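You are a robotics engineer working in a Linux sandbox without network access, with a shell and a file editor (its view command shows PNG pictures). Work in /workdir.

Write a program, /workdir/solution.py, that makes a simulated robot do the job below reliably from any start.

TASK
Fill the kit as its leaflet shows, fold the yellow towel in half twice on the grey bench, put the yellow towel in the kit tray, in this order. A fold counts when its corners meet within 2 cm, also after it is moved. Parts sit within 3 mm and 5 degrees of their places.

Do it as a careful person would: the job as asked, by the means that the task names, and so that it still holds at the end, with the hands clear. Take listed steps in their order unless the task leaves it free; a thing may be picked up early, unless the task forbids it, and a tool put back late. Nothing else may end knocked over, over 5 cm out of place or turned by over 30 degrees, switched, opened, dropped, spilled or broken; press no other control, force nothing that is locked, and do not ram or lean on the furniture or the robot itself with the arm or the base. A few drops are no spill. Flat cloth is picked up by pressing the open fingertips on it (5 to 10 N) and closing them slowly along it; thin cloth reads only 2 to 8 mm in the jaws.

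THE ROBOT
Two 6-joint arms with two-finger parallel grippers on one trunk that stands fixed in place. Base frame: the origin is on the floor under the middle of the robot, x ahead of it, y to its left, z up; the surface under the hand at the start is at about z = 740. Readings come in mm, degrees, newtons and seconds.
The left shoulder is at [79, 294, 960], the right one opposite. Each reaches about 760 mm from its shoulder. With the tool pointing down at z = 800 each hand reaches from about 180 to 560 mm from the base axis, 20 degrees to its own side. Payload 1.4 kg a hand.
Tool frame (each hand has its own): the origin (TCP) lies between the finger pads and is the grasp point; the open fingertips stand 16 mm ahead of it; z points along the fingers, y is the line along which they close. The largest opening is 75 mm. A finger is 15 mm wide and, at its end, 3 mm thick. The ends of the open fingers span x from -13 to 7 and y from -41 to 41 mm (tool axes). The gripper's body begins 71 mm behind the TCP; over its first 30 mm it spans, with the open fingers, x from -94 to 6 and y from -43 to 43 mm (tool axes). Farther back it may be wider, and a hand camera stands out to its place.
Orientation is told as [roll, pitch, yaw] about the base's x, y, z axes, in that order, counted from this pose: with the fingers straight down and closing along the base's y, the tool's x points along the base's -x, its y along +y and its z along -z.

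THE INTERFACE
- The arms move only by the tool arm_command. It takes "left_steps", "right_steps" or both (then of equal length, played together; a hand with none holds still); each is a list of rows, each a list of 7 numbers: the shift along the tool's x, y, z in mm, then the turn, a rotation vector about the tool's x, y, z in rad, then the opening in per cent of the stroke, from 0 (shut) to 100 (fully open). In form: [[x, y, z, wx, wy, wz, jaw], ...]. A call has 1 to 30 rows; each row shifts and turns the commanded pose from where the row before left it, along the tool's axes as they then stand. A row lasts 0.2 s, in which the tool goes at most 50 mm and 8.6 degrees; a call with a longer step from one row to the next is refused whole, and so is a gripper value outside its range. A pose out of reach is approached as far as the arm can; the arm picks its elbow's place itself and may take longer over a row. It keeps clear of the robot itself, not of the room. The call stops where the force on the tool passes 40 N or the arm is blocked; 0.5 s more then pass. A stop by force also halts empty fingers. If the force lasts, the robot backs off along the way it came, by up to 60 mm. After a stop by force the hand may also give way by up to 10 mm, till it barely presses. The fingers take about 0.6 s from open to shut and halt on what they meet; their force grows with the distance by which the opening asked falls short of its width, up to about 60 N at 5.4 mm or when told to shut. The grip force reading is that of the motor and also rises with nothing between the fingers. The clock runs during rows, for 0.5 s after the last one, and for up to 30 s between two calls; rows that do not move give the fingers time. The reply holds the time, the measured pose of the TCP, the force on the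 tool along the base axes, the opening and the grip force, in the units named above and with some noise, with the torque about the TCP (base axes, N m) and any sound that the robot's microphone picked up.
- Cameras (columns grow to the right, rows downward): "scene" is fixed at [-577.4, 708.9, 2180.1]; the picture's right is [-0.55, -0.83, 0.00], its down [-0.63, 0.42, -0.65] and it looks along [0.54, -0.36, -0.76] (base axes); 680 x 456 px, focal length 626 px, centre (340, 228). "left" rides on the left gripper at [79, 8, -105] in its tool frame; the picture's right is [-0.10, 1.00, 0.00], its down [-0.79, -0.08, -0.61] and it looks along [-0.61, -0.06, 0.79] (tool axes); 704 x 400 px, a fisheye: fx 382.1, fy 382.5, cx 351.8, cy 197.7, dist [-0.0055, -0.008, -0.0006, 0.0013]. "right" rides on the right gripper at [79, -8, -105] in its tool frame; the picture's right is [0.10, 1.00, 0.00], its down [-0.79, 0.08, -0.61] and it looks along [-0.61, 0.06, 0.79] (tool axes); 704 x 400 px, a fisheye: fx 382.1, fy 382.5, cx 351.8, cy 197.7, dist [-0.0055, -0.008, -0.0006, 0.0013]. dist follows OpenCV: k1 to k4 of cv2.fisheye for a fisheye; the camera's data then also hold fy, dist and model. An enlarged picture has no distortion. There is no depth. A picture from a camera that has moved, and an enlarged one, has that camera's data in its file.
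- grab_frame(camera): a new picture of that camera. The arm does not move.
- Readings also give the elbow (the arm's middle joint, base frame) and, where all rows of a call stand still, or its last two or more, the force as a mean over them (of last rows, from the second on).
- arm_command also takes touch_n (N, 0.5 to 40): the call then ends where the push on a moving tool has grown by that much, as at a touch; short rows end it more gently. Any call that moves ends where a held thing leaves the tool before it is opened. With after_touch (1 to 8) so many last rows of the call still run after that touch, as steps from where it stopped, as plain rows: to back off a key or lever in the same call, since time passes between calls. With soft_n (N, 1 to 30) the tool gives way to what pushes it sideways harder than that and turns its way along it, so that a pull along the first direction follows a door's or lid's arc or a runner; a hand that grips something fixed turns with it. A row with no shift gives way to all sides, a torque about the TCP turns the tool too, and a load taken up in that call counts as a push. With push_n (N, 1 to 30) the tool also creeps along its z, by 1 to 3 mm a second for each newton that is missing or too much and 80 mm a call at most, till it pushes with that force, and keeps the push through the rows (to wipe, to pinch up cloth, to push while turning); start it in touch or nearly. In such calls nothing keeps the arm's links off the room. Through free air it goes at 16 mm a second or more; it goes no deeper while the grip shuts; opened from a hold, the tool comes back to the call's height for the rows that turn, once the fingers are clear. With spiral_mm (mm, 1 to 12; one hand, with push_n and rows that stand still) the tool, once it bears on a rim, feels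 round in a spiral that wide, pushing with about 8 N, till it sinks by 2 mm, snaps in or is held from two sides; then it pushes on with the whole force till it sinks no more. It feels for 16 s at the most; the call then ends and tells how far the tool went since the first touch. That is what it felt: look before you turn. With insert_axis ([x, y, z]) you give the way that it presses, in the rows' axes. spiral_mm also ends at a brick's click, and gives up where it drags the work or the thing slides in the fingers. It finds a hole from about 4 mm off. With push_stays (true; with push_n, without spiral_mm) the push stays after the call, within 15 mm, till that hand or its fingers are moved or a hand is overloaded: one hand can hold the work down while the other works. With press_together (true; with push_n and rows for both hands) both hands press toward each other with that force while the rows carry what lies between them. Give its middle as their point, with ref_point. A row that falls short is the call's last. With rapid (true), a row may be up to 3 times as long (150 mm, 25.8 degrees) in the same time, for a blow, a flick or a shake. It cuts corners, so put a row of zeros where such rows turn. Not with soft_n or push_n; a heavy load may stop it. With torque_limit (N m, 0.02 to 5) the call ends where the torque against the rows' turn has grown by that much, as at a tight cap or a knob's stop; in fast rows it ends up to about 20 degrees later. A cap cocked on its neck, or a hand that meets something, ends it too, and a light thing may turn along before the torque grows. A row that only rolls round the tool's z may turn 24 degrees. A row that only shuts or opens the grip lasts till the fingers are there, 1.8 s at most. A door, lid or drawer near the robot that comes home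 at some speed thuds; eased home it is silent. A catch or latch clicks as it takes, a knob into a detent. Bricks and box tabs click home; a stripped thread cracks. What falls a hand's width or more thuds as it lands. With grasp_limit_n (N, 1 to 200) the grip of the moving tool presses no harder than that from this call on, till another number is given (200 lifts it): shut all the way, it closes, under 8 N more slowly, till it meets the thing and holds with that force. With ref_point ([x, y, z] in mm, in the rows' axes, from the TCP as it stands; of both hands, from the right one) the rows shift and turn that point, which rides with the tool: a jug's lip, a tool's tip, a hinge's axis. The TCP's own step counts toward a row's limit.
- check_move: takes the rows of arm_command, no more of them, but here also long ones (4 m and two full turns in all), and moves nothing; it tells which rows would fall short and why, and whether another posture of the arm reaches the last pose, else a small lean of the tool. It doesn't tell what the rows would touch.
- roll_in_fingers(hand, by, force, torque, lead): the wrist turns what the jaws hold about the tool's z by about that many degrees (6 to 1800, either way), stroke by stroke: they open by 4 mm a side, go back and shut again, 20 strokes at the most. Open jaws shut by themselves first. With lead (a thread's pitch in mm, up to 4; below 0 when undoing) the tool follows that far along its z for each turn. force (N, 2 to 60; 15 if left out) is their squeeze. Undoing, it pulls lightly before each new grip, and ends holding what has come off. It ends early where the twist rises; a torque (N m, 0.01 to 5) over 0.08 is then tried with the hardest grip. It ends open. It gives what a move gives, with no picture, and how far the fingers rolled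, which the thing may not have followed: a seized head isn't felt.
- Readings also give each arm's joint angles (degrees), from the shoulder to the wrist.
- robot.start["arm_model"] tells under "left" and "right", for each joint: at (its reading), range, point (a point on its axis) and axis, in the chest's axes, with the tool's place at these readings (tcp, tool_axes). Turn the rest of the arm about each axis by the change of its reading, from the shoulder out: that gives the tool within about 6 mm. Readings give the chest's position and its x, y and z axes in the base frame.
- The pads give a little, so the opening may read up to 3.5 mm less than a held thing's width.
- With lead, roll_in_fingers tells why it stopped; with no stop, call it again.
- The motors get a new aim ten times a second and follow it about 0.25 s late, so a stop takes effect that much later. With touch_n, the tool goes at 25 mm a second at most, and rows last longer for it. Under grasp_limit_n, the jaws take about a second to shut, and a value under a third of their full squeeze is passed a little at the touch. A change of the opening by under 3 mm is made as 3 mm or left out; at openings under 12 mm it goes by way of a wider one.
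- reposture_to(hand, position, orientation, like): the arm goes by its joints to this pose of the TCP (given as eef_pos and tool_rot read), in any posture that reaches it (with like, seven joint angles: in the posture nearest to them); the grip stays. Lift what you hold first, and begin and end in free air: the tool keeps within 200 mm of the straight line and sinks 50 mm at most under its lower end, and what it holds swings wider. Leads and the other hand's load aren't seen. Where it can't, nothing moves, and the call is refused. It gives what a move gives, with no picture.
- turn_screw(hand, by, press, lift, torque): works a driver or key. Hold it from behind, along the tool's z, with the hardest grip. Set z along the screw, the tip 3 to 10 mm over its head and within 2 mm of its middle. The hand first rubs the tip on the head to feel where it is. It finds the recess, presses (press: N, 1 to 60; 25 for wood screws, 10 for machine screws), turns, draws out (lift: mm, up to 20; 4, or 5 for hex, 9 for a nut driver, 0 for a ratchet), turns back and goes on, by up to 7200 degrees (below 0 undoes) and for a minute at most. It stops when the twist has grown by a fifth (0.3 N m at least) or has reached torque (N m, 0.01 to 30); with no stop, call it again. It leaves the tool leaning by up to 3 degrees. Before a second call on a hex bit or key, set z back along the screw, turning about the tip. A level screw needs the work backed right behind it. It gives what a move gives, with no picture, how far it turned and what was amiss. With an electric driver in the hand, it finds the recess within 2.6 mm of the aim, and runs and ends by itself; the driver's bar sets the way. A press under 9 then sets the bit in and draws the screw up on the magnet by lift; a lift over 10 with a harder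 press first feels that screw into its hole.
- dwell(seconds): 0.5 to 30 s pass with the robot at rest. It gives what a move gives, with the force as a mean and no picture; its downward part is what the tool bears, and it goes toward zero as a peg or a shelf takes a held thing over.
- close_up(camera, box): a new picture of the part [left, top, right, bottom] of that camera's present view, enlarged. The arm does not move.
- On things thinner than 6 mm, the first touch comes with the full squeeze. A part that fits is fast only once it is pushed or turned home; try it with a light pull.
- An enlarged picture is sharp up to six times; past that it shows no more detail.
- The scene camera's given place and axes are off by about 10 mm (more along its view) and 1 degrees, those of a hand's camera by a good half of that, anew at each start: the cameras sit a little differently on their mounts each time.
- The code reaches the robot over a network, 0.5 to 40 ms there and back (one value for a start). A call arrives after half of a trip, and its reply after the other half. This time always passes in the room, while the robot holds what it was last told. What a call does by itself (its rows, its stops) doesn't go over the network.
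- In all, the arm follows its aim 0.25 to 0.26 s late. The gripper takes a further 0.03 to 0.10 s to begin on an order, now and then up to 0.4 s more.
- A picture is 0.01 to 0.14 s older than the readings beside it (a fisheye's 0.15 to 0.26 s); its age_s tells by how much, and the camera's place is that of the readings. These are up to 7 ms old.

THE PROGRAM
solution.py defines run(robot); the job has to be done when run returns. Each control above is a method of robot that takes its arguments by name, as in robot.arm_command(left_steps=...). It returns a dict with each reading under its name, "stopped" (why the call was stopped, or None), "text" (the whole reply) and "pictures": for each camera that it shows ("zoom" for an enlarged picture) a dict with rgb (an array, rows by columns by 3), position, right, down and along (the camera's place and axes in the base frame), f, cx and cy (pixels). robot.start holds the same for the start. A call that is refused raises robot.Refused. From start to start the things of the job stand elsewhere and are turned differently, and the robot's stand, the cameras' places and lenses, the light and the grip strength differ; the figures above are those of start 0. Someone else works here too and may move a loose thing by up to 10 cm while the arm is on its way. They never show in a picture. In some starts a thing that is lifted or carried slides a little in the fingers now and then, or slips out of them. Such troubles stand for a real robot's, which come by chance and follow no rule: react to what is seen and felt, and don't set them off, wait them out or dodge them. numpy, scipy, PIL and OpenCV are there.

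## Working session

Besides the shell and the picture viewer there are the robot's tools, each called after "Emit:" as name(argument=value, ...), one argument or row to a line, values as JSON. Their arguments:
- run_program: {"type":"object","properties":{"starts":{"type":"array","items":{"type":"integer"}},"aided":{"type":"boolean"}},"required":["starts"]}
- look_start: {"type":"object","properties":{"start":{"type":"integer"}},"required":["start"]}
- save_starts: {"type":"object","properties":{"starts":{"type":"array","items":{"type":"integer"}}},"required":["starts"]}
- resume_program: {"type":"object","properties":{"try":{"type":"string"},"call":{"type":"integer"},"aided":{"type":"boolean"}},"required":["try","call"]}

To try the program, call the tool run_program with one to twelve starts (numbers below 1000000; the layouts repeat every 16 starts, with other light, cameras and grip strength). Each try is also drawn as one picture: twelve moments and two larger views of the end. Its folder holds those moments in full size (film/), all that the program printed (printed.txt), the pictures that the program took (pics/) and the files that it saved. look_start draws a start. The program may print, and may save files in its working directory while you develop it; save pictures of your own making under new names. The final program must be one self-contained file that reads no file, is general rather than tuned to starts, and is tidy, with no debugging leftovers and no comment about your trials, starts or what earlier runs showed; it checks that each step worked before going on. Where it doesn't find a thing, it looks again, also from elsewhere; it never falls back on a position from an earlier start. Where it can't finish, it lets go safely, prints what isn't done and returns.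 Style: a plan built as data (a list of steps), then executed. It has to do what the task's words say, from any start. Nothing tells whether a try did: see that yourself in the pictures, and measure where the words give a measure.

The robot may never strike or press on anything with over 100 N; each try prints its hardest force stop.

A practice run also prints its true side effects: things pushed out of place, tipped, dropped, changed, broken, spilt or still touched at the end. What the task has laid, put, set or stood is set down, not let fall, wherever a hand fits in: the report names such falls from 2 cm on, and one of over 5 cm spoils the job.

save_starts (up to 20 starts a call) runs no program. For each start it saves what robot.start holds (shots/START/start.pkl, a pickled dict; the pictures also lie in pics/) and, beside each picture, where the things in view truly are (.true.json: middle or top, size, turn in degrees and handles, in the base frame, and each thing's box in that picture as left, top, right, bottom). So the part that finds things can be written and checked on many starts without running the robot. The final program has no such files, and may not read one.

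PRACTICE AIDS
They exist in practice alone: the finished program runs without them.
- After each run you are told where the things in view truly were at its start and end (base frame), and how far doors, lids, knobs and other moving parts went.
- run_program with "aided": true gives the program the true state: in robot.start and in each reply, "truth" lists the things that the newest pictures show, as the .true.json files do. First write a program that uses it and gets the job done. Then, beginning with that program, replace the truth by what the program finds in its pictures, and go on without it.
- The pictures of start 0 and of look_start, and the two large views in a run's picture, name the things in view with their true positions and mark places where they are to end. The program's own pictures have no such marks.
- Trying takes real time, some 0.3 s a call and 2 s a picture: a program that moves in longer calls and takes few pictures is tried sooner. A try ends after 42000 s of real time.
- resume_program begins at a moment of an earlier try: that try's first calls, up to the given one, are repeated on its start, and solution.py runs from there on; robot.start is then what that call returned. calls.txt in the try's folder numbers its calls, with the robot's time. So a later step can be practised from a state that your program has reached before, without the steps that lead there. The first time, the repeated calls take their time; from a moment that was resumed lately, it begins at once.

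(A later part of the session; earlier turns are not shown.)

View /workdir/dev/v.png

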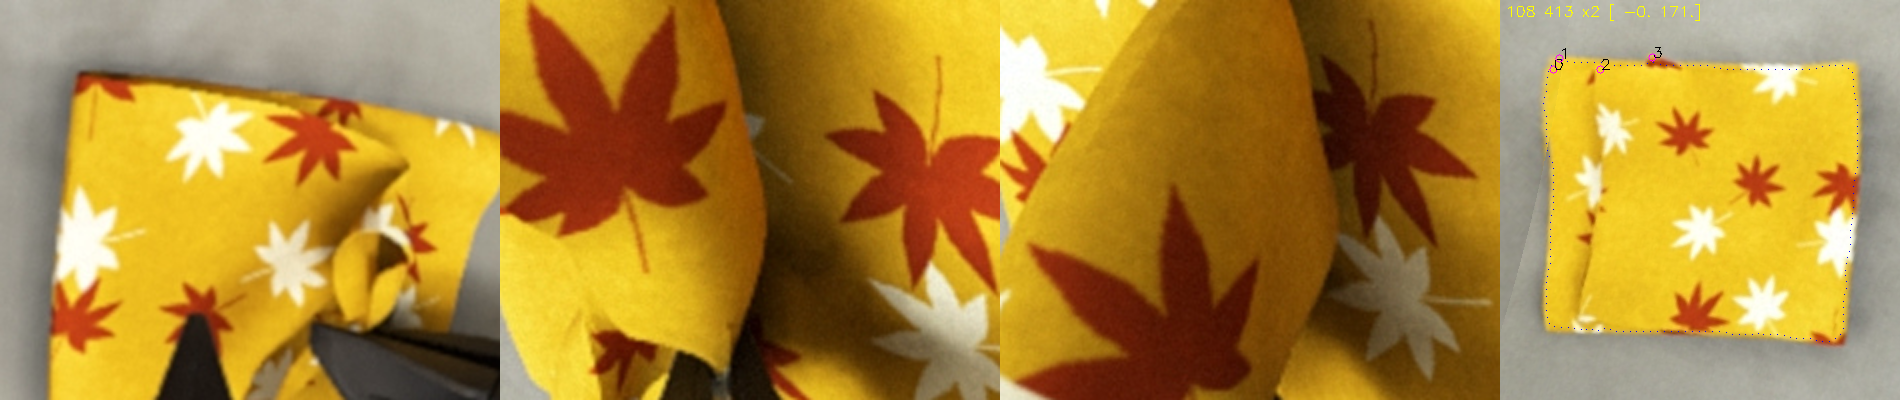

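```bash
cd /workdir; wc -l src/*.py; cat src/a_base.py
```

```text
   495 src/a_base.py
   158 src/b_tray.py
   213 src/c_cell.py
   281 src/d_parts.py
    81 src/e_leaflet.py
   298 src/f_kit.py
   171 src/g_towel.py
   273 src/h_cloth.py
   267 src/i_fold.py
    83 src/j_plan.py
  2320 total
"""Fill the printing kit, fold the yellow towel twice and lay it in the kit tray.

Lengths are in mm. Places are given in the bench frame: its origin lies on the bench under the
middle of the tray as first found, x points to the tray's empty bay, y to the left and z up.
"""
import copy
import itertools
import re
from collections import Counter
from dataclasses import dataclass
from typing import Callable

import cv2
import numpy as np
from scipy import ndimage
from scipy.optimize import least_squares, linear_sum_assignment
from scipy.spatial.transform import Rotation

HANDS = ("left", "right")
BENCH_HEIGHT = 740.0
STROKE = 75.0
FINGERTIP = 16.0
LONGEST_ROW = (49.0, 8.4)
UP = np.array([0.0, 0.0, 1.0])
FINGERS_DOWN = np.diag([-1.0, 1.0, -1.0])


class Failure(Exception):
    """A step that could not be done."""


# ---------------------------------------------------------------- geometry

def turn(vector):
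    return Rotation.from_rotvec(vector).as_matrix()


def turn_vector(matrix):
    return Rotation.from_matrix(matrix).as_rotvec()


def yawed(degrees):
    return turn(np.radians(degrees) * UP)


def pose(position, axes=np.eye(3)):
    result = np.zeros(np.broadcast_shapes(np.shape(position)[:-1], axes.shape[:-2]) + (4, 4))
    result[..., :3, :3], result[..., :3, 3], result[..., 3, 3] = axes, position, 1
    return result


def twist(values):
    """The pose made of a shift and a rotation vector in degrees."""
    return pose(values[:3], turn(np.radians(values[3:])))


def inverse(frame):
    return np.linalg.inv(frame)


def apply(frame, points):
    return np.asarray(points, float) @ frame[:3, :3].T + frame[:3, 3]


def apply_each(frames, points):
    return points @ np.swapaxes(frames[..., :3, :3], -1, -2) + frames[..., None, :3, 3]


def shifted(frame, shift):
    return pose(shift) @ frame


def at_height(frame, z):
    return shifted(frame, (z - frame[2, 3]) * UP)


def blend(first, second, share):
    axes = first[:3, :3] @ turn(share * turn_vector(first[:3, :3].T @ second[:3, :3]))
    return pose(first[:3, 3] + share * (second[:3, 3] - first[:3, 3]), axes)


def gap(first, second):
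    """Distance and angle (degrees) between two poses."""
    step = inverse(first) @ second
    return length(step[:3, 3]), np.degrees(length(turn_vector(step[:3, :3])))


def length(vector):
    return np.linalg.norm(vector, axis=-1)


def unit(vector):
    return vector / (length(vector)[..., None] + 1e-12)


def outside(*excesses):
    """Distance from a box, given how far a point lies beyond each pair of its faces."""
    excess = np.stack(np.broadcast_arrays(*excesses), -1)
    return length(np.maximum(excess, 0)) + np.minimum(excess.max(-1), 0)


def left_of(vector):
    return np.stack([-vector[..., 1], vector[..., 0]], -1)


def heading(vector):
    return np.degrees(np.arctan2(vector[..., 1], vector[..., 0]))


def toward(degrees):
    return np.stack([np.cos(np.radians(degrees)), np.sin(np.radians(degrees))], -1)


def wrapped(degrees, period=360):
    return (degrees + period / 2) % period - period / 2


def raised(xy, z=0.0):
    xy = np.asarray(xy, float)[..., :2]
    return np.concatenate([xy, np.full(xy.shape[:-1] + (1,), z)], -1)


def levelled(frame):
    """The frame as it would stand upright on the bench."""
    return pose(raised(frame[:3, 3]), yawed(heading(frame[:3, 0])))


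def grid(low, high, step):
    xs, ys = (np.arange(a, b + step / 2, step) for a, b in zip(low, high))
    return np.stack(np.meshgrid(xs, ys, indexing="ij"), -1)


def hand_axes(yaw, lean=0.0, roll=0.0):
    """Fingers down, closing across `yaw`; they lean toward `yaw` and roll toward its left."""
    angles = np.stack(np.broadcast_arrays(yaw, roll, np.negative(lean)), -1)
    return Rotation.from_euler("ZXY", angles, degrees=True).as_matrix() @ FINGERS_DOWN


# ---------------------------------------------------------------- cameras

def sample(image, pixels):
    pixels = np.asarray(pixels, np.float32)
    rows = pixels.reshape(-1, 1, 2) if pixels.ndim == 2 else pixels
    values = cv2.remap(image, rows[..., 0], rows[..., 1], cv2.INTER_LINEAR)
    return values[:, 0] if pixels.ndim == 2 else values


def gripper_hulls(opening, back=58):
    """Corner points of both fingers and of their rail, in the tool frame."""
    inner = opening / 2
    finger = np.array([[7, inner, 16], [7, inner + 3, 16], [-13, inner, 16], [-13, inner + 3, 16],
                       [7, inner, -52], [7, inner + 28, -52], [-back, inner, -52], [-back, inner + 28, -52]])
    half = max(inner + 28, 45)
    rail = np.array(list(itertools.product((7, -94), np.linspace(-half, half, 5), (-56, -100))))
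    return [finger, finger * [1, -1, 1], rail]


class View:
    """A picture with its lens and its camera's pose."""

    def __init__(self, picture, frame=None):
        axes = np.array([picture["right"], picture["down"], picture["along"]]).T
        self.read_frame = pose(picture["position"], turn(turn_vector(axes)))
        self.frame = self.read_frame if frame is None else frame
        self.rgb = np.asarray(picture["rgb"], np.uint8)
        self.size = np.array(self.rgb.shape[1::-1])
        self.focal = np.array([picture["f"], picture.get("fy", picture["f"])])
        self.centre = np.array([picture["cx"], picture["cy"]]) - 0.5
        self.fisheye = np.r_[picture["dist"][::-1], 1] if picture.get("model") == "fisheye" else None
        self.clear = np.ones(self.rgb.shape[:2], np.float32)

    @property
    def eye(self):
        return self.frame[:3, 3]

    def pixels(self, local):
        """Pixels of points given in the camera's own axes."""
        if self.fisheye is None:
            return local[..., :2] / np.maximum(local[..., 2:], 1.0) * self.focal + self.centre
        angle = np.arctan2(length(local[..., :2]), local[..., 2])[..., None]
        return unit(local[..., :2]) * angle * np.polyval(self.fisheye, angle ** 2) * self.focal + self.centre

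    def project(self, points):
        return self.pixels(apply(inverse(self.frame), points))

    def rays(self, pixels):
        flat = (np.asarray(pixels, float) - self.centre) / self.focal
        radius = length(flat)[..., None]
        angle = np.arctan(radius)
        for _ in range(0 if self.fisheye is None else 6):
            angle = radius / np.polyval(self.fisheye, angle ** 2)
        return np.concatenate([unit(flat) * np.sin(angle), np.cos(angle)], -1) @ self.frame[:3, :3].T

    def onto(self, pixels, z):
        rays = self.rays(pixels)
        return self.eye + rays * (z - self.eye[2]) / np.minimum(rays[..., 2:], -1e-3)

    def hide(self, points, margin):
        """Mark the outline of these points as hidden."""
        hull = cv2.convexHull(np.clip(self.project(points), -9000, 9000).astype(np.int32))
        cv2.fillConvexPoly(self.clear, hull, 0)
        cv2.polylines(self.clear, [hull], True, 0, max(1, int(2 * margin)))

    def colours(self, points):
        """The colour seen at each point, and whether the point is in plain view."""
        pixels = self.project(points)
        return sample(self.rgb, pixels), sample(self.clear, pixels) > 0.99


# ---------------------------------------------------------------- arms

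class Arm:
    """Kinematics of one arm, with the errors of its readings as learnt from its camera.

    Angles are those of the six moving joints in radians, counted from a straight, level arm.
    """

    JOINTS = [0, 1, 3, 4, 5, 6]
    # Expected size of the errors: stand (mm, degrees), joints 2 to 6, camera mount, sag.
    ERROR_SIZE = np.array([60, 60, 4, 0.5, 0.5, 10, 0.5, 0.7, 3, 3, 3, 6, 6, 6, 0.5, 0.5, 0.5,
                           0.4, 0.4, 0.4, 0.3])
    USUAL_SAG = np.array([0.4, -0.2, 0.9, 0.4])
    STIFFNESS = np.array([80, 80, 80, 10, 10, 10]) * 1000.0
    FRICTION = np.radians([0.15, 0.4, 0.35, 0.28, 0.1, 0.2])
    # Balls (tool frame x, y, z, radius) that the robot keeps off its own body.
    GUARD = np.array([[x, side * y, z, radius] for side in (-1, 1) for x, y, z, radius in (
        (-9, 3, 4, 32), (-80, 27, -65, 27), (-5, 35, -58, 21), (-94, 18, -97, 8),
        (91, 9, -127, 12), (-45, 0, -168, 35))])
    # Radii of the same balls, of the wrist's two motors and of the arm behind them, that the two arms keep apart.
    BALL_RADII = np.array([15, 9, 9, 12, 17, 43] * 2 + [42, 53] + [40] * 4 + [55] * 3)

    def __init__(self, hand, start):
        model = start["arm_model"][hand]
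        chest = np.array(start["chest position"])
        points = np.array(model["point"])[self.JOINTS] + chest
        tool = pose(model["tcp"] + chest, turn(turn_vector(np.array(model["tool_axes"]).T)))
        wrist = points[5] + tool[:3, 2] * ((points[4] - points[5]) @ tool[:3, 2])
        self.hand = hand
        self.pivot = raised(points[0], points[1][2])
        self.links = length(np.diff([self.pivot, *points[1:4], wrist], axis=0))
        self.wrist = apply(inverse(tool), wrist)
        mirrored = -np.sign(model["axis"][0][2])
        travel = np.radians(np.array(model["range"]).T - model["at"])[:, self.JOINTS]
        self.limits = self.inverse_kinematics(tool) + np.sort(travel * [mirrored, 1, 1, 1, mirrored, mirrored], 0)
        self.lens = View(start["pictures"][hand])
        self.jaw = STROKE
        self.note(start)
        self.forget_command()
        self.read_mount = inverse(self.read_tool) @ self.lens.read_frame
        self.rough_stand = pose(-BENCH_HEIGHT * UP)
        self.set_errors(np.zeros(len(self.ERROR_SIZE)))
        self.calibrated = False

    def note(self, reply):
        if self.hand + "_eef_pos" in reply:
            axes = Rotation.from_euler("xyz", reply[self.hand + "_tool_rot"], degrees=True).as_matrix()
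            self.read_tool = pose(reply[self.hand + "_eef_pos"], axes @ FINGERS_DOWN)
            self.width = reply[self.hand + "_width"]

    def forget_command(self):
        self.command, self.lead = self.read_tool, np.zeros(6)

    def rows_through(self, tools, openings):
        """Command rows through these poses, one each; every joint is led by as much as friction holds it back."""
        commands, last = [self.command], self.inverse_kinematics(self.command) - self.lead
        for angles in self.allowed(self.angles_for(np.array(tools))):
            self.lead, last = np.clip(self.lead + 4 * (angles - last), -self.FRICTION, self.FRICTION), angles
            command = self.forward_kinematics(angles + self.lead)
            commands.append(blend(commands[-1], command, 1 / max(1, *np.divide(gap(commands[-1], command), LONGEST_ROW))))
        self.command = commands[-1]
        steps = inverse(commands[:-1]) @ commands[1:]
        jaws = np.broadcast_to(openings, len(tools)) * 100 / STROKE
        rows = np.c_[steps[:, :3, 3], turn_vector(steps[:, :3, :3]), np.clip(jaws, 0, 100)]
        return np.where(abs(rows) < 1e-8, 0, rows)

    def set_errors(self, errors):
        self.errors = errors
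        self.stand = self.rough_stand @ pose(self.pivot) @ twist(errors[:6]) @ pose(-self.pivot)
        self.offsets = np.radians(np.r_[0, errors[6:11]])
        self.mount = self.read_mount @ twist(errors[11:17])
        self.sag = np.radians(self.USUAL_SAG + errors[17:])

    def inverse_kinematics(self, tool):
        wrist = tool[..., :3, :3] @ self.wrist + tool[..., :3, 3] - self.pivot
        azimuth = np.arctan2(wrist[..., 1], wrist[..., 0])
        axes = turn(-azimuth[..., None] * UP) @ tool[..., :3, :3] @ FINGERS_DOWN
        pitch = np.arctan2(axes[..., 0, 2], axes[..., 2, 2]) + np.pi / 2
        offset, upper, fore, hand = self.links
        out = length(wrist[..., :2]) - offset - hand * np.cos(pitch)
        down = -wrist[..., 2] - hand * np.sin(pitch)
        elbow = np.arccos(np.clip((out ** 2 + down ** 2 - upper ** 2 - fore ** 2) / (2 * upper * fore), -1, 1))
        shoulder = np.arctan2(down, out) - np.arctan2(fore * np.sin(elbow), upper + fore * np.cos(elbow))
        return np.stack([-azimuth, shoulder, elbow, pitch - shoulder - elbow,
                         -np.arcsin(np.clip(axes[..., 1, 2], -1, 1)),
                         np.arctan2(axes[..., 1, 0], axes[..., 1, 1])], -1)

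    def forward_kinematics(self, angles):
        slopes = np.cumsum(angles[..., 1:4], -1)
        out, down = self.links[0] + np.cos(slopes) @ self.links[1:], np.sin(slopes) @ self.links[1:]
        wrist = np.stack([out * np.cos(angles[..., 0]), -out * np.sin(angles[..., 0]), -down], -1)
        hand = Rotation.from_euler("YXZ", np.concatenate([slopes[..., 2:] - np.pi / 2, angles[..., 4:]], -1))
        axes = turn(-angles[..., :1] * UP) @ hand.as_matrix() @ FINGERS_DOWN
        return pose(self.pivot + wrist - axes @ self.wrist, axes)

    def deviation(self, angles):
        """True joint angles less the read ones."""
        levers = np.cos(np.cumsum(angles[..., 1:4], -1))
        side, pitch = angles[..., 4], angles[..., 1:4].sum(-1)
        loads = np.stack([levers @ [1, 0.7, 0.3] - 1, levers[..., 1:] @ [1, 0.4] - 1,
                          levers[..., 2] * (0.4 + 0.6 * np.cos(side)), -np.sin(side) * np.sin(pitch)], -1)
        result = np.zeros_like(angles) + self.offsets
        result[..., 1:5] += self.sag * loads
        return result

    def true_pose(self, read_tool):
        angles = self.inverse_kinematics(read_tool)
        return self.stand @ self.forward_kinematics(angles + self.deviation(angles))

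    def angles_for(self, tool):
        """The joint readings at which the tool truly has this pose."""
        angles = self.inverse_kinematics(inverse(self.stand) @ tool)
        return angles - self.deviation(angles - self.deviation(angles))

    def allowed(self, angles):
        """The nearest angles that keep off the joints' ends and off a stretched elbow."""
        return np.clip(angles, self.limits[0] + np.radians([1, 1, 22, 1, 1, 1]), self.limits[1] - np.radians(1))

    def slack(self, tool):
        """Degrees left to the nearest joint limit or to a stretched elbow; negative out of reach."""
        angles = self.angles_for(np.asarray(tool))
        room = np.minimum(angles - self.limits[0], self.limits[1] - angles).min(-1)
        return np.degrees(np.minimum(room, angles[..., 2] - np.radians(16)))

    def body_room(self, tool):
        """Distance of the hand from the robot's own platform, shoulders and mast."""
        x, y, z = np.moveaxis(apply_each(inverse(self.stand) @ tool, self.GUARD[:, :3]), -1, 0)
        platform = outside(x - 158, abs(y) - 432, abs(z - 828) - 33)
        shoulders = outside(np.hypot(x - 60, abs(y) - 300) - 55, abs(z - 920) - 60)
        return (np.min([platform, shoulders, np.hypot(x, y) - 60], 0) - self.GUARD[:, 3]).min(-1)

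    def balls(self, tools):
        """The middles of the balls that cover the hand and the arm, for each tool pose."""
        angles = self.angles_for(tools)
        slopes = np.cumsum(angles[:, 1:4], -1)
        slopes = np.c_[slopes, slopes[:, 2] - np.pi / 2]
        stations = np.subtract.outer([4, 2.15, 1.8, 1.6, 1.4, 1.2, 1, 0.75, 0.5], np.arange(4))
        links = (np.r_[self.links[1:], 64] * np.clip(stations, 0, 1)).T
        out, down = self.links[0] + np.cos(slopes) @ links, np.sin(slopes) @ links
        forearm = np.stack([out * np.cos(angles[:, :1]), -out * np.sin(angles[:, :1]), -down], -1)
        return np.concatenate([apply_each(tools, self.GUARD[:, :3]), apply(self.stand, self.pivot + forearm)], 1)

    def preloaded(self, tool, force):
        """The pose to aim at so that the fingertips, held at `tool`, exert this force."""
        angles = self.angles_for(tool)
        tips = self.true_pose(self.forward_kinematics(angles + 1e-4 * np.eye(7, 6))) @ [0, 0, FINGERTIP, 1]
        torques = (tips[:6, :3] - tips[6, :3]) @ force / 1e-4
        return self.true_pose(self.forward_kinematics(angles + torques / self.STIFFNESS))

    @property
    def tool(self):
        return self.true_pose(self.read_tool)

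    @property
    def aim(self):
        """Where the tool was last sent."""
        return self.true_pose(self.forward_kinematics(self.inverse_kinematics(self.command) - self.lead))

    @property
    def shoulder(self):
        return apply(self.stand, self.pivot)

    def bearing(self, point):
        return heading(np.asarray(point)[..., :2] - self.shoulder[:2])

    def outline(self, opening):
        """Points on the outside of the hand and its camera, in the tool frame."""
        camera = self.mount[:3, 3] + np.array(list(itertools.product((-18, 22), (-20, 20), (-24, 8))))
        wrist = self.wrist + np.array(list(itertools.product((-55, 55), (-55, 55), (0,))))
        return np.vstack(gripper_hulls(opening) + [camera, wrist])

    def joint_path(self, tools):
        """Poses a row apart that lead through these poses with the joints turning evenly."""
        corners = self.allowed(self.angles_for(np.array(tools)))
        angles = np.vstack([np.linspace(*ends, 200) for ends in zip(corners, corners[1:])])
        fine = self.true_pose(self.forward_kinematics(angles))
        steps = inverse(fine[:-1]) @ fine[1:]
        effort = np.cumsum(np.maximum(length(steps[:, :3, 3]) / 38, length(turn_vector(steps[:, :3, :3])) / 0.11))
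        return fine[1:][np.searchsorted(effort, np.linspace(0, effort[-1], int(effort[-1]) + 2)[1:])]

    def calibrate(self, sightings):
        """Fit the errors to pairs of read and true camera poses; returns each pair's misfit."""
        read, true = (np.array(frames) for frames in zip(*sightings))
        if len(sightings) == 1:
            self.rough_stand = levelled(true[0]) @ inverse(levelled(read[0])) @ pose(-BENCH_HEIGHT * UP)
        ahead = pose([0, 0, 220])

        def misfits(errors):
            self.set_errors(errors)
            off = inverse(true @ ahead) @ self.true_pose(read @ inverse(self.read_mount)) @ self.mount @ ahead
            return np.c_[off[:, :3, 3] / 0.5, np.degrees(turn_vector(off[:, :3, :3])) / 0.15]

        def residuals(errors):
            return np.r_[misfits(errors).ravel(), errors / self.ERROR_SIZE]

        best = least_squares(residuals, self.errors, x_scale=self.ERROR_SIZE, method="lm", ftol=1e-4)
        return np.sqrt(np.mean(misfits(best.x) ** 2, 1))


def arms_apart(first, second):
    """The room between two arms, each given with its tool poses, for every pair of poses."""
    ones, others = (arm.balls(tools) for arm, tools in (first, second))
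    distances = length(ones[:, None, :, None] - others[:, None])
    return (distances - np.add.outer(Arm.BALL_RADII, Arm.BALL_RADII)).min((2, 3))


class Rig:
    """Moves the arms and takes pictures, all in the bench frame."""

    def __init__(self, robot):
        self.robot = robot
        self.left, self.right = self.arms = [Arm(hand, robot.start) for hand in HANDS]

    def other(self, arm):
        return self.right if arm is self.left else self.left

    def call(self, control, **arguments):
        reply = getattr(self.robot, control)(**arguments)
        for arm in self.arms:
            arm.note(reply)
        return reply

    def play(self, rows, **options):
        """Send rows for one or both arms; returns why they were stopped, if they were."""
        steps = {arm.hand + "_steps": values.tolist() for arm, values in rows.items()}
        reply = self.call("arm_command", **steps, **options)
        for arm, values in rows.items():
            arm.jaw = values[-1, 6] * STROKE / 100
            if reply["stopped"] or f"{arm.hand} hand out of reach" in reply["text"]:
                arm.forget_command()
        return reply["stopped"]

    def follow(self, paths, openings=None, **options):
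        """Take each arm through its poses, a row each; cloth that brushes off the fingers does not end the move."""
        done, count = 0, max(map(len, paths.values()))
        jaws = {arm: np.broadcast_to(arm.jaw if openings is None else openings, count) for arm in paths}
        while done < count:
            part = slice(done, done + 30)
            stopped = self.play({arm: arm.rows_through(paths[arm][part], jaws[arm][part]) for arm in paths}, **options)
            loss = re.search(r"row (\d+).*left the tool", stopped or "")
            if stopped and not loss:
                return
            done += max(int(loss[1]) - 1, 1) if loss else 30

    def move(self, paths, step=39.0, rest=0, **options):
        """Take each arm in straight lines through its poses, the arms keeping time."""
        corners = {arm: [arm.aim, *path] for arm, path in paths.items()}
        fine = {arm: [] for arm in paths}
        for k in range(max(map(len, paths.values()))):
            spans = np.array([gap(*path[k:k + 2]) for path in corners.values()])
            count = max(1, int(np.ceil((spans / [step, 6.5]).max())))
            for arm, path in corners.items():
                fine[arm] += [blend(*path[k:k + 2], (i + 1) / count) for i in range(count)]
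        self.follow({arm: path + path[-1:] * rest for arm, path in fine.items()}, **options)

    def settle(self, goals, tolerance=1.5, tries=3):
        """Make up for what friction leaves undone."""
        for _ in range(tries):
            misses = {arm: (goal - arm.tool)[:3, 3] for arm, goal in goals.items()}
            SETTLE.append(round(float(max(map(length, misses.values()))), 1))
            if max(map(length, misses.values())) <= tolerance:
                return
            self.move({arm: [shifted(arm.aim, 0.7 * miss)] for arm, miss in misses.items()}, step=3, rest=1)

    def set_jaws(self, openings, **options):
        self.play({arm: np.array([[0] * 6 + [100 * openings[arm] / STROKE]] * 2) for arm in openings}, **options)

    def bear_down(self, arms, newtons):
        """Press on what the hands touch with this force."""
        self.move({arm: [arm.preloaded(arm.tool, -newtons * UP)] for arm in arms}, step=6, rest=1)

    def look(self, arm, at=None):
        """A picture from the hand's camera, enlarged round the points `at` if given."""
        if at is None:
            picture = self.call("grab_frame", camera=arm.hand)["pictures"][arm.hand]
        else:
            pixels = arm.lens.pixels(apply(inverse(arm.tool @ arm.mount), at))
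            low = np.clip(pixels.min(0), 0, arm.lens.size - 40)
            high = np.clip(pixels.max(0), low + 40, arm.lens.size)
            box = [int(value) for value in (*low, *high)]
            picture = self.call("close_up", camera=arm.hand, box=box)["pictures"]["zoom"]
        view = View(picture)
        view.frame = arm.tool @ arm.mount @ inverse(arm.read_tool @ arm.read_mount) @ view.read_frame
        for hull in gripper_hulls(arm.width):
            view.hide(apply(arm.tool, hull), view.focal[0] * (0.02 if arm.calibrated else 0.06))
        return view
```

```bash
cd /workdir; cat src/g_towel.py src/h_cloth.py
```

```text
# ---------------------------------------------------------------- seeing the towel

TOWEL_SIDE = 320.0
CELL = 2.0


@dataclass
class Corner:
    """A corner of an outline: its tip, where its two sides would meet, their angle and the heading that halves it."""

    tip: np.ndarray
    apex: np.ndarray
    angle: float
    inward: float

    @property
    def bluntness(self):
        return float((self.tip - self.apex) @ toward(self.inward))

    @property
    def doubt(self):
        """How unlike one of the towel's own corners it is."""
        return abs(self.angle - 88) / (15 if self.angle > 88 else 30) + max(self.bluntness - 6, 0) / 5

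    def hem(self, side):
        """The place and the axis for a pinch across the side that leaves the corner (1) or leads to it (-1).

        A pinch across the corner itself would leave a dog-ear.
        """
        along = self.inward - side * self.angle / 2
        return self.tip + 27 * toward(along) + 14 * toward(along + 90 * side), along + 90 * side


class Shape:
    """The towel's outline on the bench: points a cell apart, running anticlockwise, and its share of the open towel's area."""

    def __init__(self, mask, origin, convex):
        contours = cv2.findContours(np.uint8(mask), cv2.RETR_EXTERNAL, cv2.CHAIN_APPROX_NONE)[0]
        contour = max(contours, key=cv2.contourArea)
        contour = cv2.convexHull(contour, clockwise=True) if convex else contour
        points = origin + CELL * contour[:, 0, ::-1]
        run = np.cumsum(length(points - np.roll(points, 1, 0)))
        points = [np.interp(np.arange(0, run[-1], CELL), run, axis, period=run[-1]) for axis in points.T]
        self.points = ndimage.gaussian_filter1d(points, 1.2, mode="wrap").T
        self.share = cv2.contourArea(contour) * (CELL / TOWEL_SIDE) ** 2

    def corners(self):
        def chord(first, last):
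            return unit(np.roll(self.points, -last, 0) - np.roll(self.points, -first, 0))

        bend = wrapped(heading(chord(0, 14)) - heading(chord(-14, 0)))
        corners = []
        for k in np.flatnonzero((bend > 28) & (bend == ndimage.maximum_filter1d(bend, 31, mode="wrap"))):
            near, before, after = np.roll(self.points, 12 - k, 0)[:25], chord(-28, -12)[k], chord(12, 28)[k]
            angle = 180 - wrapped(heading(after) - heading(before))
            inward = heading(after) + angle / 2
            apex = near[0] + before * np.linalg.lstsq(np.c_[before, after], near[-1] - near[0], rcond=0.1)[0][0]
            corners.append(Corner(near[np.argmin(near @ toward(inward))], apex, angle, inward))
        return corners

    def quadrangle(self):
        """The corners of the outline's rectangle: near right, far right, far left and near left."""
        frame, size, _ = self.rectangle()
        apexes = apply(frame, raised(size / 2 * [[-1, -1], [1, -1], [1, 1], [-1, 1]]))[:, :2]
        return [Corner(self.points[np.argmin(length(self.points - apex))], apex, 90, heading(frame[:3, 0]) + 45 + 90 * k)
                for k, apex in enumerate(apexes)]

    def rectangle(self):
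        """The rectangle along the outline's sides: its frame, its size and how far the outline strays from it."""
        middle, size, yaw = cv2.minAreaRect(np.float32(self.points))

        def strays(values):
            x, y, _ = apply(inverse(pose(raised(values[:2]), yawed(values[2]))), raised(self.points)).T
            return outside(abs(x) - values[3] / 2, abs(y) - values[4] / 2)

        usual = wrapped(yaw, 90)
        size = size[::-1] if round((yaw - usual) / 90) % 2 else size
        best = least_squares(strays, [*middle, usual, *size], loss="cauchy", f_scale=2.0).x
        return pose(raised(best[:2]), yawed(best[2])), best[3:], abs(strays(best)).max()


def local_mean(values, mask, spread):
    weights = cv2.GaussianBlur(np.float32(mask), (0, 0), spread / CELL)
    return cv2.GaussianBlur(np.float32(values * mask), (0, 0), spread / CELL) / (weights + 1e-9)


def towel_cells(work, view, cells, steepness):
    """Which cells of the bench this picture shows, and which of them the towel covers."""
    for order, frame in known_frames(work, None).items():
        view.hide(body_points(order.kind, frame, 3), 2)
    for arm in work.arms:
        for hull in gripper_hulls(arm.width) + [arm.outline(0)[-12:-4]]:
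            if apply(inverse(view.frame) @ arm.tool, hull)[:, 2].min() > 40:
                view.hide(apply(arm.tool, hull), 6)
        for middle in arm.balls(arm.tool[None])[0, -7:]:
            if apply(inverse(view.frame), middle)[2] > 70:
                view.hide(middle + 55 * np.r_[view.frame[:3, :2].T, -view.frame[:3, :2].T], 6)
    pixels = view.project(cells)
    colours = sample(balanced(work, view), pixels)
    seen = (sample(view.clear, pixels) > 0.99) & (unit(view.eye - cells)[..., 2] > steepness)
    seen &= work.leaflet_room(cells) > 4
    view.hide(tray_box(work.tray), 3)
    on_bench = seen & (sample(view.clear, pixels) > 0.99)
    saturation = length(chroma(colours)) * seen
    dyed = on_bench & (saturation > 0.55 * np.median(np.r_[saturation[on_bench & (saturation > 0.33)], 0.6]))
    dyed = cv2.morphologyEx(np.uint8(dyed), cv2.MORPH_OPEN, np.ones((3, 3))) > 0
    away = ndimage.distance_transform_edt(~dyed) * CELL
    red, green, blue = np.moveaxis(colours, -1, 0)
    cloth, bench = local_mean(red, dyed, 16), local_mean(red, on_bench & (away > 12), 20)
    white = on_bench & (away < 22) & (red > np.maximum((cloth + bench) / 2, 1.1 * bench))
    # The tray's wood is yellowish too, but pale where it is lit.
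    yellowness = np.maximum(green - blue, red - green) * seen
    in_tray = ~on_bench & (yellowness > 0.62 * np.median(np.r_[yellowness[yellowness > 0.5], [0.8] * 500]))
    return seen, dyed | white | in_tray


def see_towel(work, level=2.0, convex=False):
    """Look at the towel from above, first where it is expected, till all its outline is seen."""
    cells = raised(grid(*BENCH + [[4], [-4]], CELL), level)
    unknown = (work.leaflet_room(cells) > 12) & (parts_room(work, cells, None) > 40)
    mask, votes = np.zeros(cells.shape[:2], bool), np.zeros(cells.shape[:2])
    wanted = work.towel_area
    for _ in range(10):
        wanted = wanted[work.random.permutation(len(wanted))[:80]]
        arm = min(work.arms, key=lambda arm: length(wanted.mean(0) + [0, 200, 0] - arm.shoulder))
        work.park(work.other(arm))
        if not work.face(arm, wanted, border=14, within=650, steepness=0.72).any() and mask.any():
            break
        work.tag = 'towel'
        seen, cloth = towel_cells(work, work.look(arm), cells, 0.55)
        votes, unknown = votes + 2 * cloth - seen, unknown & ~seen
        mask = ndimage.binary_fill_holes(ndimage.binary_closing(votes > 0, iterations=2))
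        labels, _ = ndimage.label(ndimage.binary_opening(mask, iterations=2))
        sizes = np.bincount(labels.ravel(), minlength=2)[1:] * CELL ** 2
        mask = (labels == np.argmax(sizes) + 1) & (sizes.max() > 2500)
        away = ndimage.distance_transform_edt(~mask) * CELL * mask.any()
        if (unknown & ~mask & (away < 7)).sum() < 10:
            break
        wanted = cells[unknown & (away < 70)]
    if not mask.any():
        raise Failure("the towel is nowhere to be seen")
    work.towel = Shape(mask, cells[0, 0, :2], convex)
    work.towel_area = cells[(away > 10) & (away < 20)]
    VIEWS[-1].update(shape=work.towel.points)
    show(work)


def lying_end(work, guess, width, views, level=2.0):
    """The frame of the strip's end, with x along the strip, as these pictures show it."""
    cells = apply(guess, raised(grid([-70, -width / 2 - 45], [50, width / 2 + 45], CELL), level))
    points, covered = [], []
    for view in views:
        seen, cloth = towel_cells(work, view, cells, 0.35)
        points.append(cells[seen])
        covered.append(cloth[seen])
    points, covered = np.concatenate(points), np.concatenate(covered)

    def frame(values):
        return guess @ pose(raised(values[:2]), yawed(values[2]))

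    def misfits(values, blur):
        x, y, _ = apply(inverse(frame(values)), points).T
        return np.r_[0.5 - 0.5 * np.tanh(outside(-x, abs(y) - width / 2) / blur) - covered, 0.01 * values]

    values = np.zeros(3)
    for blur in (12, 3):
        values = least_squares(misfits, values, args=(blur,)).x
    log('lying end', values, len(points), covered.mean(), np.mean(abs(misfits(values, 1)) > 0.5), apply(frame(values), [0, -width / 2, 0]))
    return frame(values)


# ---------------------------------------------------------------- handling cloth

PINCH_FORCE, PINCH_SHUT = 10.0, 0.6
# Turns of a hand about the axes of a hanger, those that disturb the cloth least coming first.
NUDGE_COST = np.array([1, 0.3, 1.3])
NUDGES = np.array(sorted(itertools.product(range(-72, 73, 8), repeat=3), key=lambda angles: length(NUDGE_COST * angles)))
IMPOSSIBLE = 1000


def tip_pose(place, axes):
    """The hand's pose with the lowest edge of its fingertips at this place."""
    drop = np.minimum(axes[..., 2, 0] * 7, axes[..., 2, 0] * -13)
    return pose(place - FINGERTIP * axes[..., 2] - drop[..., None] * UP, axes)


def hand_room(work, arm, tools, opening=20.0):
    """How freely the hand can take each pose; negative where it cannot."""
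    room = np.minimum(arm.slack(tools) - 2, arm.body_room(tools) - 8)
    shape = hand_points(arm, opening)
    points, margin = apply_each(tools[room > 0], shape), np.where(shape[:, 2] > -20, -10, 8)
    rooms = [points[..., 2] - margin, work.leaflet_room(points) - 10, work.tray_room(points) - margin / 2,
             parts_room(work, points, None) - 4]
    room[room > 0] = np.minimum(room[room > 0], np.min(rooms, (0, 2), initial=10))
    return room


def cheapest(choices):
    """Given each hand's poses with their costs: the best set in which the arms keep apart, and its cost."""
    picks = {arm: np.argsort(costs)[:90] for arm, (_, costs) in choices.items()}
    tools, costs = ([choices[arm][column][pick] for arm, pick in picks.items()] for column in (0, 1))
    total = costs[0]
    if len(choices) == 2:
        total = np.add.outer(*costs) + crowding(arms_apart(*zip(choices, tools)) / 3 - 4)
    best = np.unravel_index(np.argmin(total), total.shape)
    return {arm: poses[k] for arm, poses, k in zip(choices, tools, best)}, total[best]


def crowding(room):
    """The cost of having so little room."""
    return 5 * np.maximum(5 - room, 0) + IMPOSSIBLE * (room <= 0)


def eased(work, tools, bar=np.eye(4)):
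    """The poses nearest to these that the hands can take with their fingertips in the same places."""
    for count, enough in ((1, 15), (300, IMPOSSIBLE), (len(NUDGES), np.inf)):
        turns = bar[:3, :3] @ turn(np.radians(NUDGES[:count])) @ bar[:3, :3].T
        choices = {}
        for arm, tool in tools.items():
            poses = pose(apply(tool, FINGERTIP * UP), turns @ tool[:3, :3]) @ pose(-FINGERTIP * UP)
            choices[arm] = poses, length(NUDGES[:count] * NUDGE_COST) + crowding(hand_room(work, arm, poses))
        best, cost = cheapest(choices)
        if cost < enough:
            break
    return best


def pinches(work, arm, place, axes, yaws, tilt=0.0):
    """Poses with their costs for a pinch along one of the headings `axes`, the middle one for choice.

    The hand faces roughly one of the `yaws`; `tilt` lowers the finger at the back.
    """
    axis, yaw, lean = (values.ravel() for values in np.meshgrid(axes, yaws, np.arange(-30, 55, 3)))
    tilts = turn(np.radians(tilt) * raised(toward(axis - 90)))
    tools = tip_pose(place, tilts @ hand_axes(axis + 90 * np.sign(wrapped(yaw - axis)), lean))
    room = np.minimum(hand_room(work, arm, tools, 55), arm.slack(shifted(tools, 40 * UP)))
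    return tools, abs(lean) + 1.7 * abs(axis - np.mean(axes)) + 12 * abs(arm.angles_for(tools)[:, 5]) + crowding(room)


def plan_pinch(work, places, axes, yaws, play=0):
    """The best hands and poses for pinches at one or two places on the bench, or None."""
    places, slews = raised(places), np.arange(-play, play + 1, 10)
    places[:, 2] = TRAY_FLOOR * (work.tray_room(places + UP) < 0)
    teams = [arms for arms in itertools.permutations(work.arms, len(places))
             if (places[0] - places[-1]) @ (arms[0].shoulder - arms[-1].shoulder) >= 0]
    plans = [cheapest({arm: pinches(work, arm, place, axis + slews, yaw)
                       for arm, place, axis, yaw in zip(arms, places, axes, yaws)}) for arms in teams]
    tools, cost = min(plans, key=lambda plan: plan[1])
    return tools if cost < IMPOSSIBLE else None


def has_cloth(arm):
    return arm.width > arm.jaw + 0.5


def hover(work, tools, opening):
    """Bring the open hands over these poses, each from its own side."""
    for arm in work.arms:
        if arm not in tools:
            work.park(arm)
    above = eased(work, {arm: work.outward(arm, shifted(tools[arm], 85 * UP), 120 * (len(tools) - 1)) for arm in tools})
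    for arm in sorted(above, key=work.is_parked):
        arm.jaw = opening
        work.reach(arm, above[arm], 120)
    work.move({arm: [shifted(tool, 55 * UP)] for arm, tool in tools.items()}, step=20, rest=1)


def pinch(work, tools, anchor=None):
    """Press the hovering fingertips on the cloth and gather it."""
    opening = max(arm.jaw for arm in tools)
    work.move({arm: [shifted(tool, 12 * UP)] for arm, tool in tools.items()}, step=20, rest=1)
    work.move({arm: [shifted(tool, UP)] for arm, tool in tools.items()}, step=6)
    work.bear_down(tools, PINCH_FORCE)
    if anchor is not None and len(tools) == 1:
        ways = {arm: unit(raised(arm.tool[:3, 1]) * (arm.tool[:3, 1] @ (anchor - arm.tool[:3, 3]))) for arm in tools}
        work.move({arm: [arm.preloaded(arm.tool, PINCH_FORCE * (0.3 * way - UP))] for arm, way in ways.items()}, step=6)
    work_jaws(work, tools, [*np.arange(PINCH_SHUT, opening - 3, 4)[::-1], PINCH_SHUT], anchor)
    say(work, 'shut')
    if not all(map(has_cloth, tools)):
        raise Failure("the fingers did not catch the cloth")


def work_jaws(work, arms, openings, anchor=None):
    """Take the jaws through these openings; the finger nearer to the point `anchor` stays in its place."""
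    paths = {}
    for arm in arms:
        way = arm.aim[:3, 1] * [1, 1, abs(arm.aim[2, 1]) > 0.4]
        way *= 0 if anchor is None else np.sign(way @ (anchor - arm.aim[:3, 3]))
        paths[arm] = [shifted(arm.aim, (arm.jaw - opening) / 2 * way) for opening in openings]
    work.follow(paths, openings, grasp_limit_n=200)


def unpinch(work, middle):
    """Stroke out what each hand has gathered with its outer finger, while the other hand holds the cloth down."""
    for arm in work.arms:
        other, tip = work.other(arm), pose(apply(arm.tool, FINGERTIP * UP))
        dip = turn(np.radians(3) * raised(left_of(unit(tip[:2, 3] - middle[:2]))))
        work.move({arm: [arm.preloaded(tip @ pose([0, 0, 0], dip) @ inverse(tip) @ arm.tool, -4 * UP)],
                   other: [other.preloaded(other.tool, -PINCH_FORCE * UP)]}, step=6, rest=1)
        log('roll', [round(57.3 * a.tool[2, 1], 1) for a in work.arms])
        work_jaws(work, [arm], np.arange(6, 55, 4), middle)
        log('roll', [round(57.3 * a.tool[2, 1], 1) for a in work.arms], tips(work, np.eye(4)))
        say(work, 'unpinched')


def rise(work, arms):
    """Take the hands up from the cloth, and apart."""
    work.move({arm: [arm.tool] for arm in arms}, step=12)
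    work.move({arm: [shifted(arm.tool, 60 * UP)] for arm in arms}, step=12, rest=1)
    say(work, 'risen')
    above = eased(work, {arm: work.outward(arm, shifted(arm.tool, 50 * UP), 60 * (len(arms) - 1)) for arm in arms})
    work.move({arm: [tool] for arm, tool in above.items()})


def fingertip(work, arm, point):
    """The pose in which the shut hand, leaning in from its own side, touches the cloth at this point."""
    tool = tip_pose(raised(point, 4), hand_axes(work.facing, 8, 36 if arm is work.right else -36))
    return eased(work, {arm: tool})[arm]


def hold_down(work, arm, point):
    """Pin the cloth to the bench."""
    tool, arm.jaw = fingertip(work, arm, point), 0
    work.reach(arm, work.outward(arm, shifted(tool, 70 * UP), 60), 90)
    work.move({arm: [shifted(tool, 30 * UP)]}, rest=1)
    work.move({arm: [tool]}, step=10, rest=1)
    work.bear_down([arm], 9)


def stroke(work, arm, start, end):
    """Draw the shut fingers lightly over the cloth."""
    first, last, arm.jaw = fingertip(work, arm, start), fingertip(work, arm, end), 0
    work.move({arm: [shifted(first, 40 * UP), shifted(first, 12 * UP), first]}, step=25, rest=1)
    work.move({arm: [arm.preloaded(first, -2 * UP), arm.preloaded(last, -2 * UP), shifted(last, 40 * UP)]}, step=9)
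    say(work, 'stroked')


def take_crease(work):
    """Raise the folded towel's crease with the left hand, so that the right can take all layers by their faces."""
    (left, right), (frame, size, _) = work.arms, work.towel.rectangle()
    crease, axis, inward = frame @ pose([0, -size[1] / 2, 0], yawed(90)), heading(frame[:3, 1]), frame[:3, 1]
    tools, cost = cheapest({left: pinches(work, left, apply(crease, [42, 50, 45]), axis, (axis - 90, axis + 90), 2),
                            right: pinches(work, right, apply(crease, [42, -2, 33]), axis, axis - 90, 50)})
    log('crease', cost, [(a.hand, round(heading(-t[:3, 0])), round(-t[2, 0] * 57)) for a, t in tools.items()])
    if cost >= IMPOSSIBLE:
        raise Failure("the folded towel cannot be reached")
    bite = {left: shifted(tools[left], -22 * inward - 45 * UP)}
    hover(work, bite, 64)
    pinch(work, bite, frame[:3, 3])
    work.move({left: [tools[left]]}, step=8)
    say(work, 'raised')
    right.jaw = 56
    work.reach(right, shifted(tools[right], 50 * UP - 70 * inward), 80)
    work.move({right: [shifted(tools[right], 3 * UP - 45 * inward)]}, step=10, rest=1)
    say(work, 'before')
    work.move({right: [shifted(tools[right], 2 * UP)]}, step=8, rest=1)
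    say(work, 'under')
    work.set_jaws({right: 2.5})
    say(work, 'taken')
    work.set_jaws({left: 30})
    work.move({left: [shifted(left.tool, 60 * UP), work.outward(left, shifted(left.tool, 90 * UP), 100)]}, step=15)
    work.park(left)
    say(work, 'alone')
    if right.width < 3.6:
        raise Failure("the fingers did not catch all layers")
    return Hanger(work, [right], axis)


class Hanger:
    """The hands that hold the cloth, moved as one rigid bar.

    The bar's frame lies midway between the fingertips, with y along the bar; the cloth trails along x.
    """

    def __init__(self, work, arms, trailing):
        tips = [apply(arm.tool, FINGERTIP * UP) for arm in arms]
        if len(tips) == 2:
            trailing += wrapped(heading(tips[0] - tips[1]) + 90 - trailing, 180)
        self.work = work
        self.frame = pose(raised(np.mean(tips, 0)), yawed(trailing))
        self.hands = {arm: inverse(at_height(self.frame, tip[2])) @ arm.tool for arm, tip in zip(arms, tips)}
        self.sides = {arm: np.sign(round(apply(hand, FINGERTIP * UP)[1])) for arm, hand in self.hands.items()}

    @property
    def place(self):
        return self.frame[:2, 3]

    @property
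    def loaded(self):
        return all(map(has_cloth, self.hands))

    def go(self, frames, step=25.0, rest=0):
        """Carry the bar through these frames."""
        stations = [eased(self.work, {arm: frame @ hand for arm, hand in self.hands.items()}, frame) for frame in frames]
        self.work.move({arm: [tools[arm] for tools in stations] for arm in self.hands}, step, rest)
        self.frame = frames[-1]
        if max(gap(arm.tool, tool)[0] for arm, tool in stations[-1].items()) > 35:
            raise Failure("the hands did not get where they were sent")

    def widen(self, distance):
        self.hands = {arm: shifted(hand, [0, self.sides[arm] * distance / 2, 0]) for arm, hand in self.hands.items()}

    def tighten(self):
        """Draw the hands apart till the cloth holds them back; returns how far apart they are then."""
        for _ in range(10):
            self.widen(24)
            self.go([self.frame], 6, 1)
            asked, span = (length(np.subtract(*(apply(tool, FINGERTIP * UP) for tool in tools)))
                           for tools in (self.hands.values(), [arm.tool for arm in self.hands]))
            if asked - span > 11 or not self.loaded:
                break
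        log('taut', asked, span)
        self.widen(span - asked - 3)
        return span

    def lay(self, end, hang, run_up=np.inf):
        """Lay the cloth, which hangs that far down, on what is under the frame `end`, and let go there."""
        stations = [(min(1.07 * hang + 25, run_up), hang + 25, 0), (min(1.07 * hang, run_up - 15), 0.97 * hang, 0),
                    (0.8 * hang, 0.8 * hang, 0), (0.47 * hang, 0.47 * hang + 5, 10), (20, 28, 30), (0, 10, 35)]
        frames = [end @ twist([x, 0, z, 0, -tilt, 0]) for x, z, tilt in stations]
        self.go(frames[:1], rest=3)
        say(self.work, 'hung')
        self.go(frames[1:], rest=1)
        self.work.set_jaws({arm: 22 for arm in self.hands})
        self.go([end @ twist([-22, 0, 55, 0, -30, 0])], 15)
        self.widen(90)
        self.go([end @ twist([-10, 0, 110, 0, -10, 0])])
        say(self.work, 'laid')
        self.work.expect_towel(end, [-35, -180], [hang + 45, 180])


def pat(work, corner, sweep=False):
    """Press a corner of the cloth flat; with `sweep`, first brush it outward in case it has turned over."""
    way = toward(corner.inward)
    tools = plan_pinch(work, [corner.apex + 18 * way], [corner.inward], [corner.inward + np.array([-90, 90])], 80)
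    if tools:
        stations = [(48, 40), (48, 7), (26, 9), (8, 14), (-2, 8), (-4, 3)] if sweep else [(0, 25), (0, 4)]
        hover(work, tools, 0)
        work.move({arm: [shifted(tool, raised(x * way, z)) for x, z in stations] for arm, tool in tools.items()}, 7, 1)
        work.bear_down(tools, 4)
        say(work, 'pat')
        work.move({arm: [shifted(tool, 60 * UP)] for arm, tool in tools.items()}, step=12)
```

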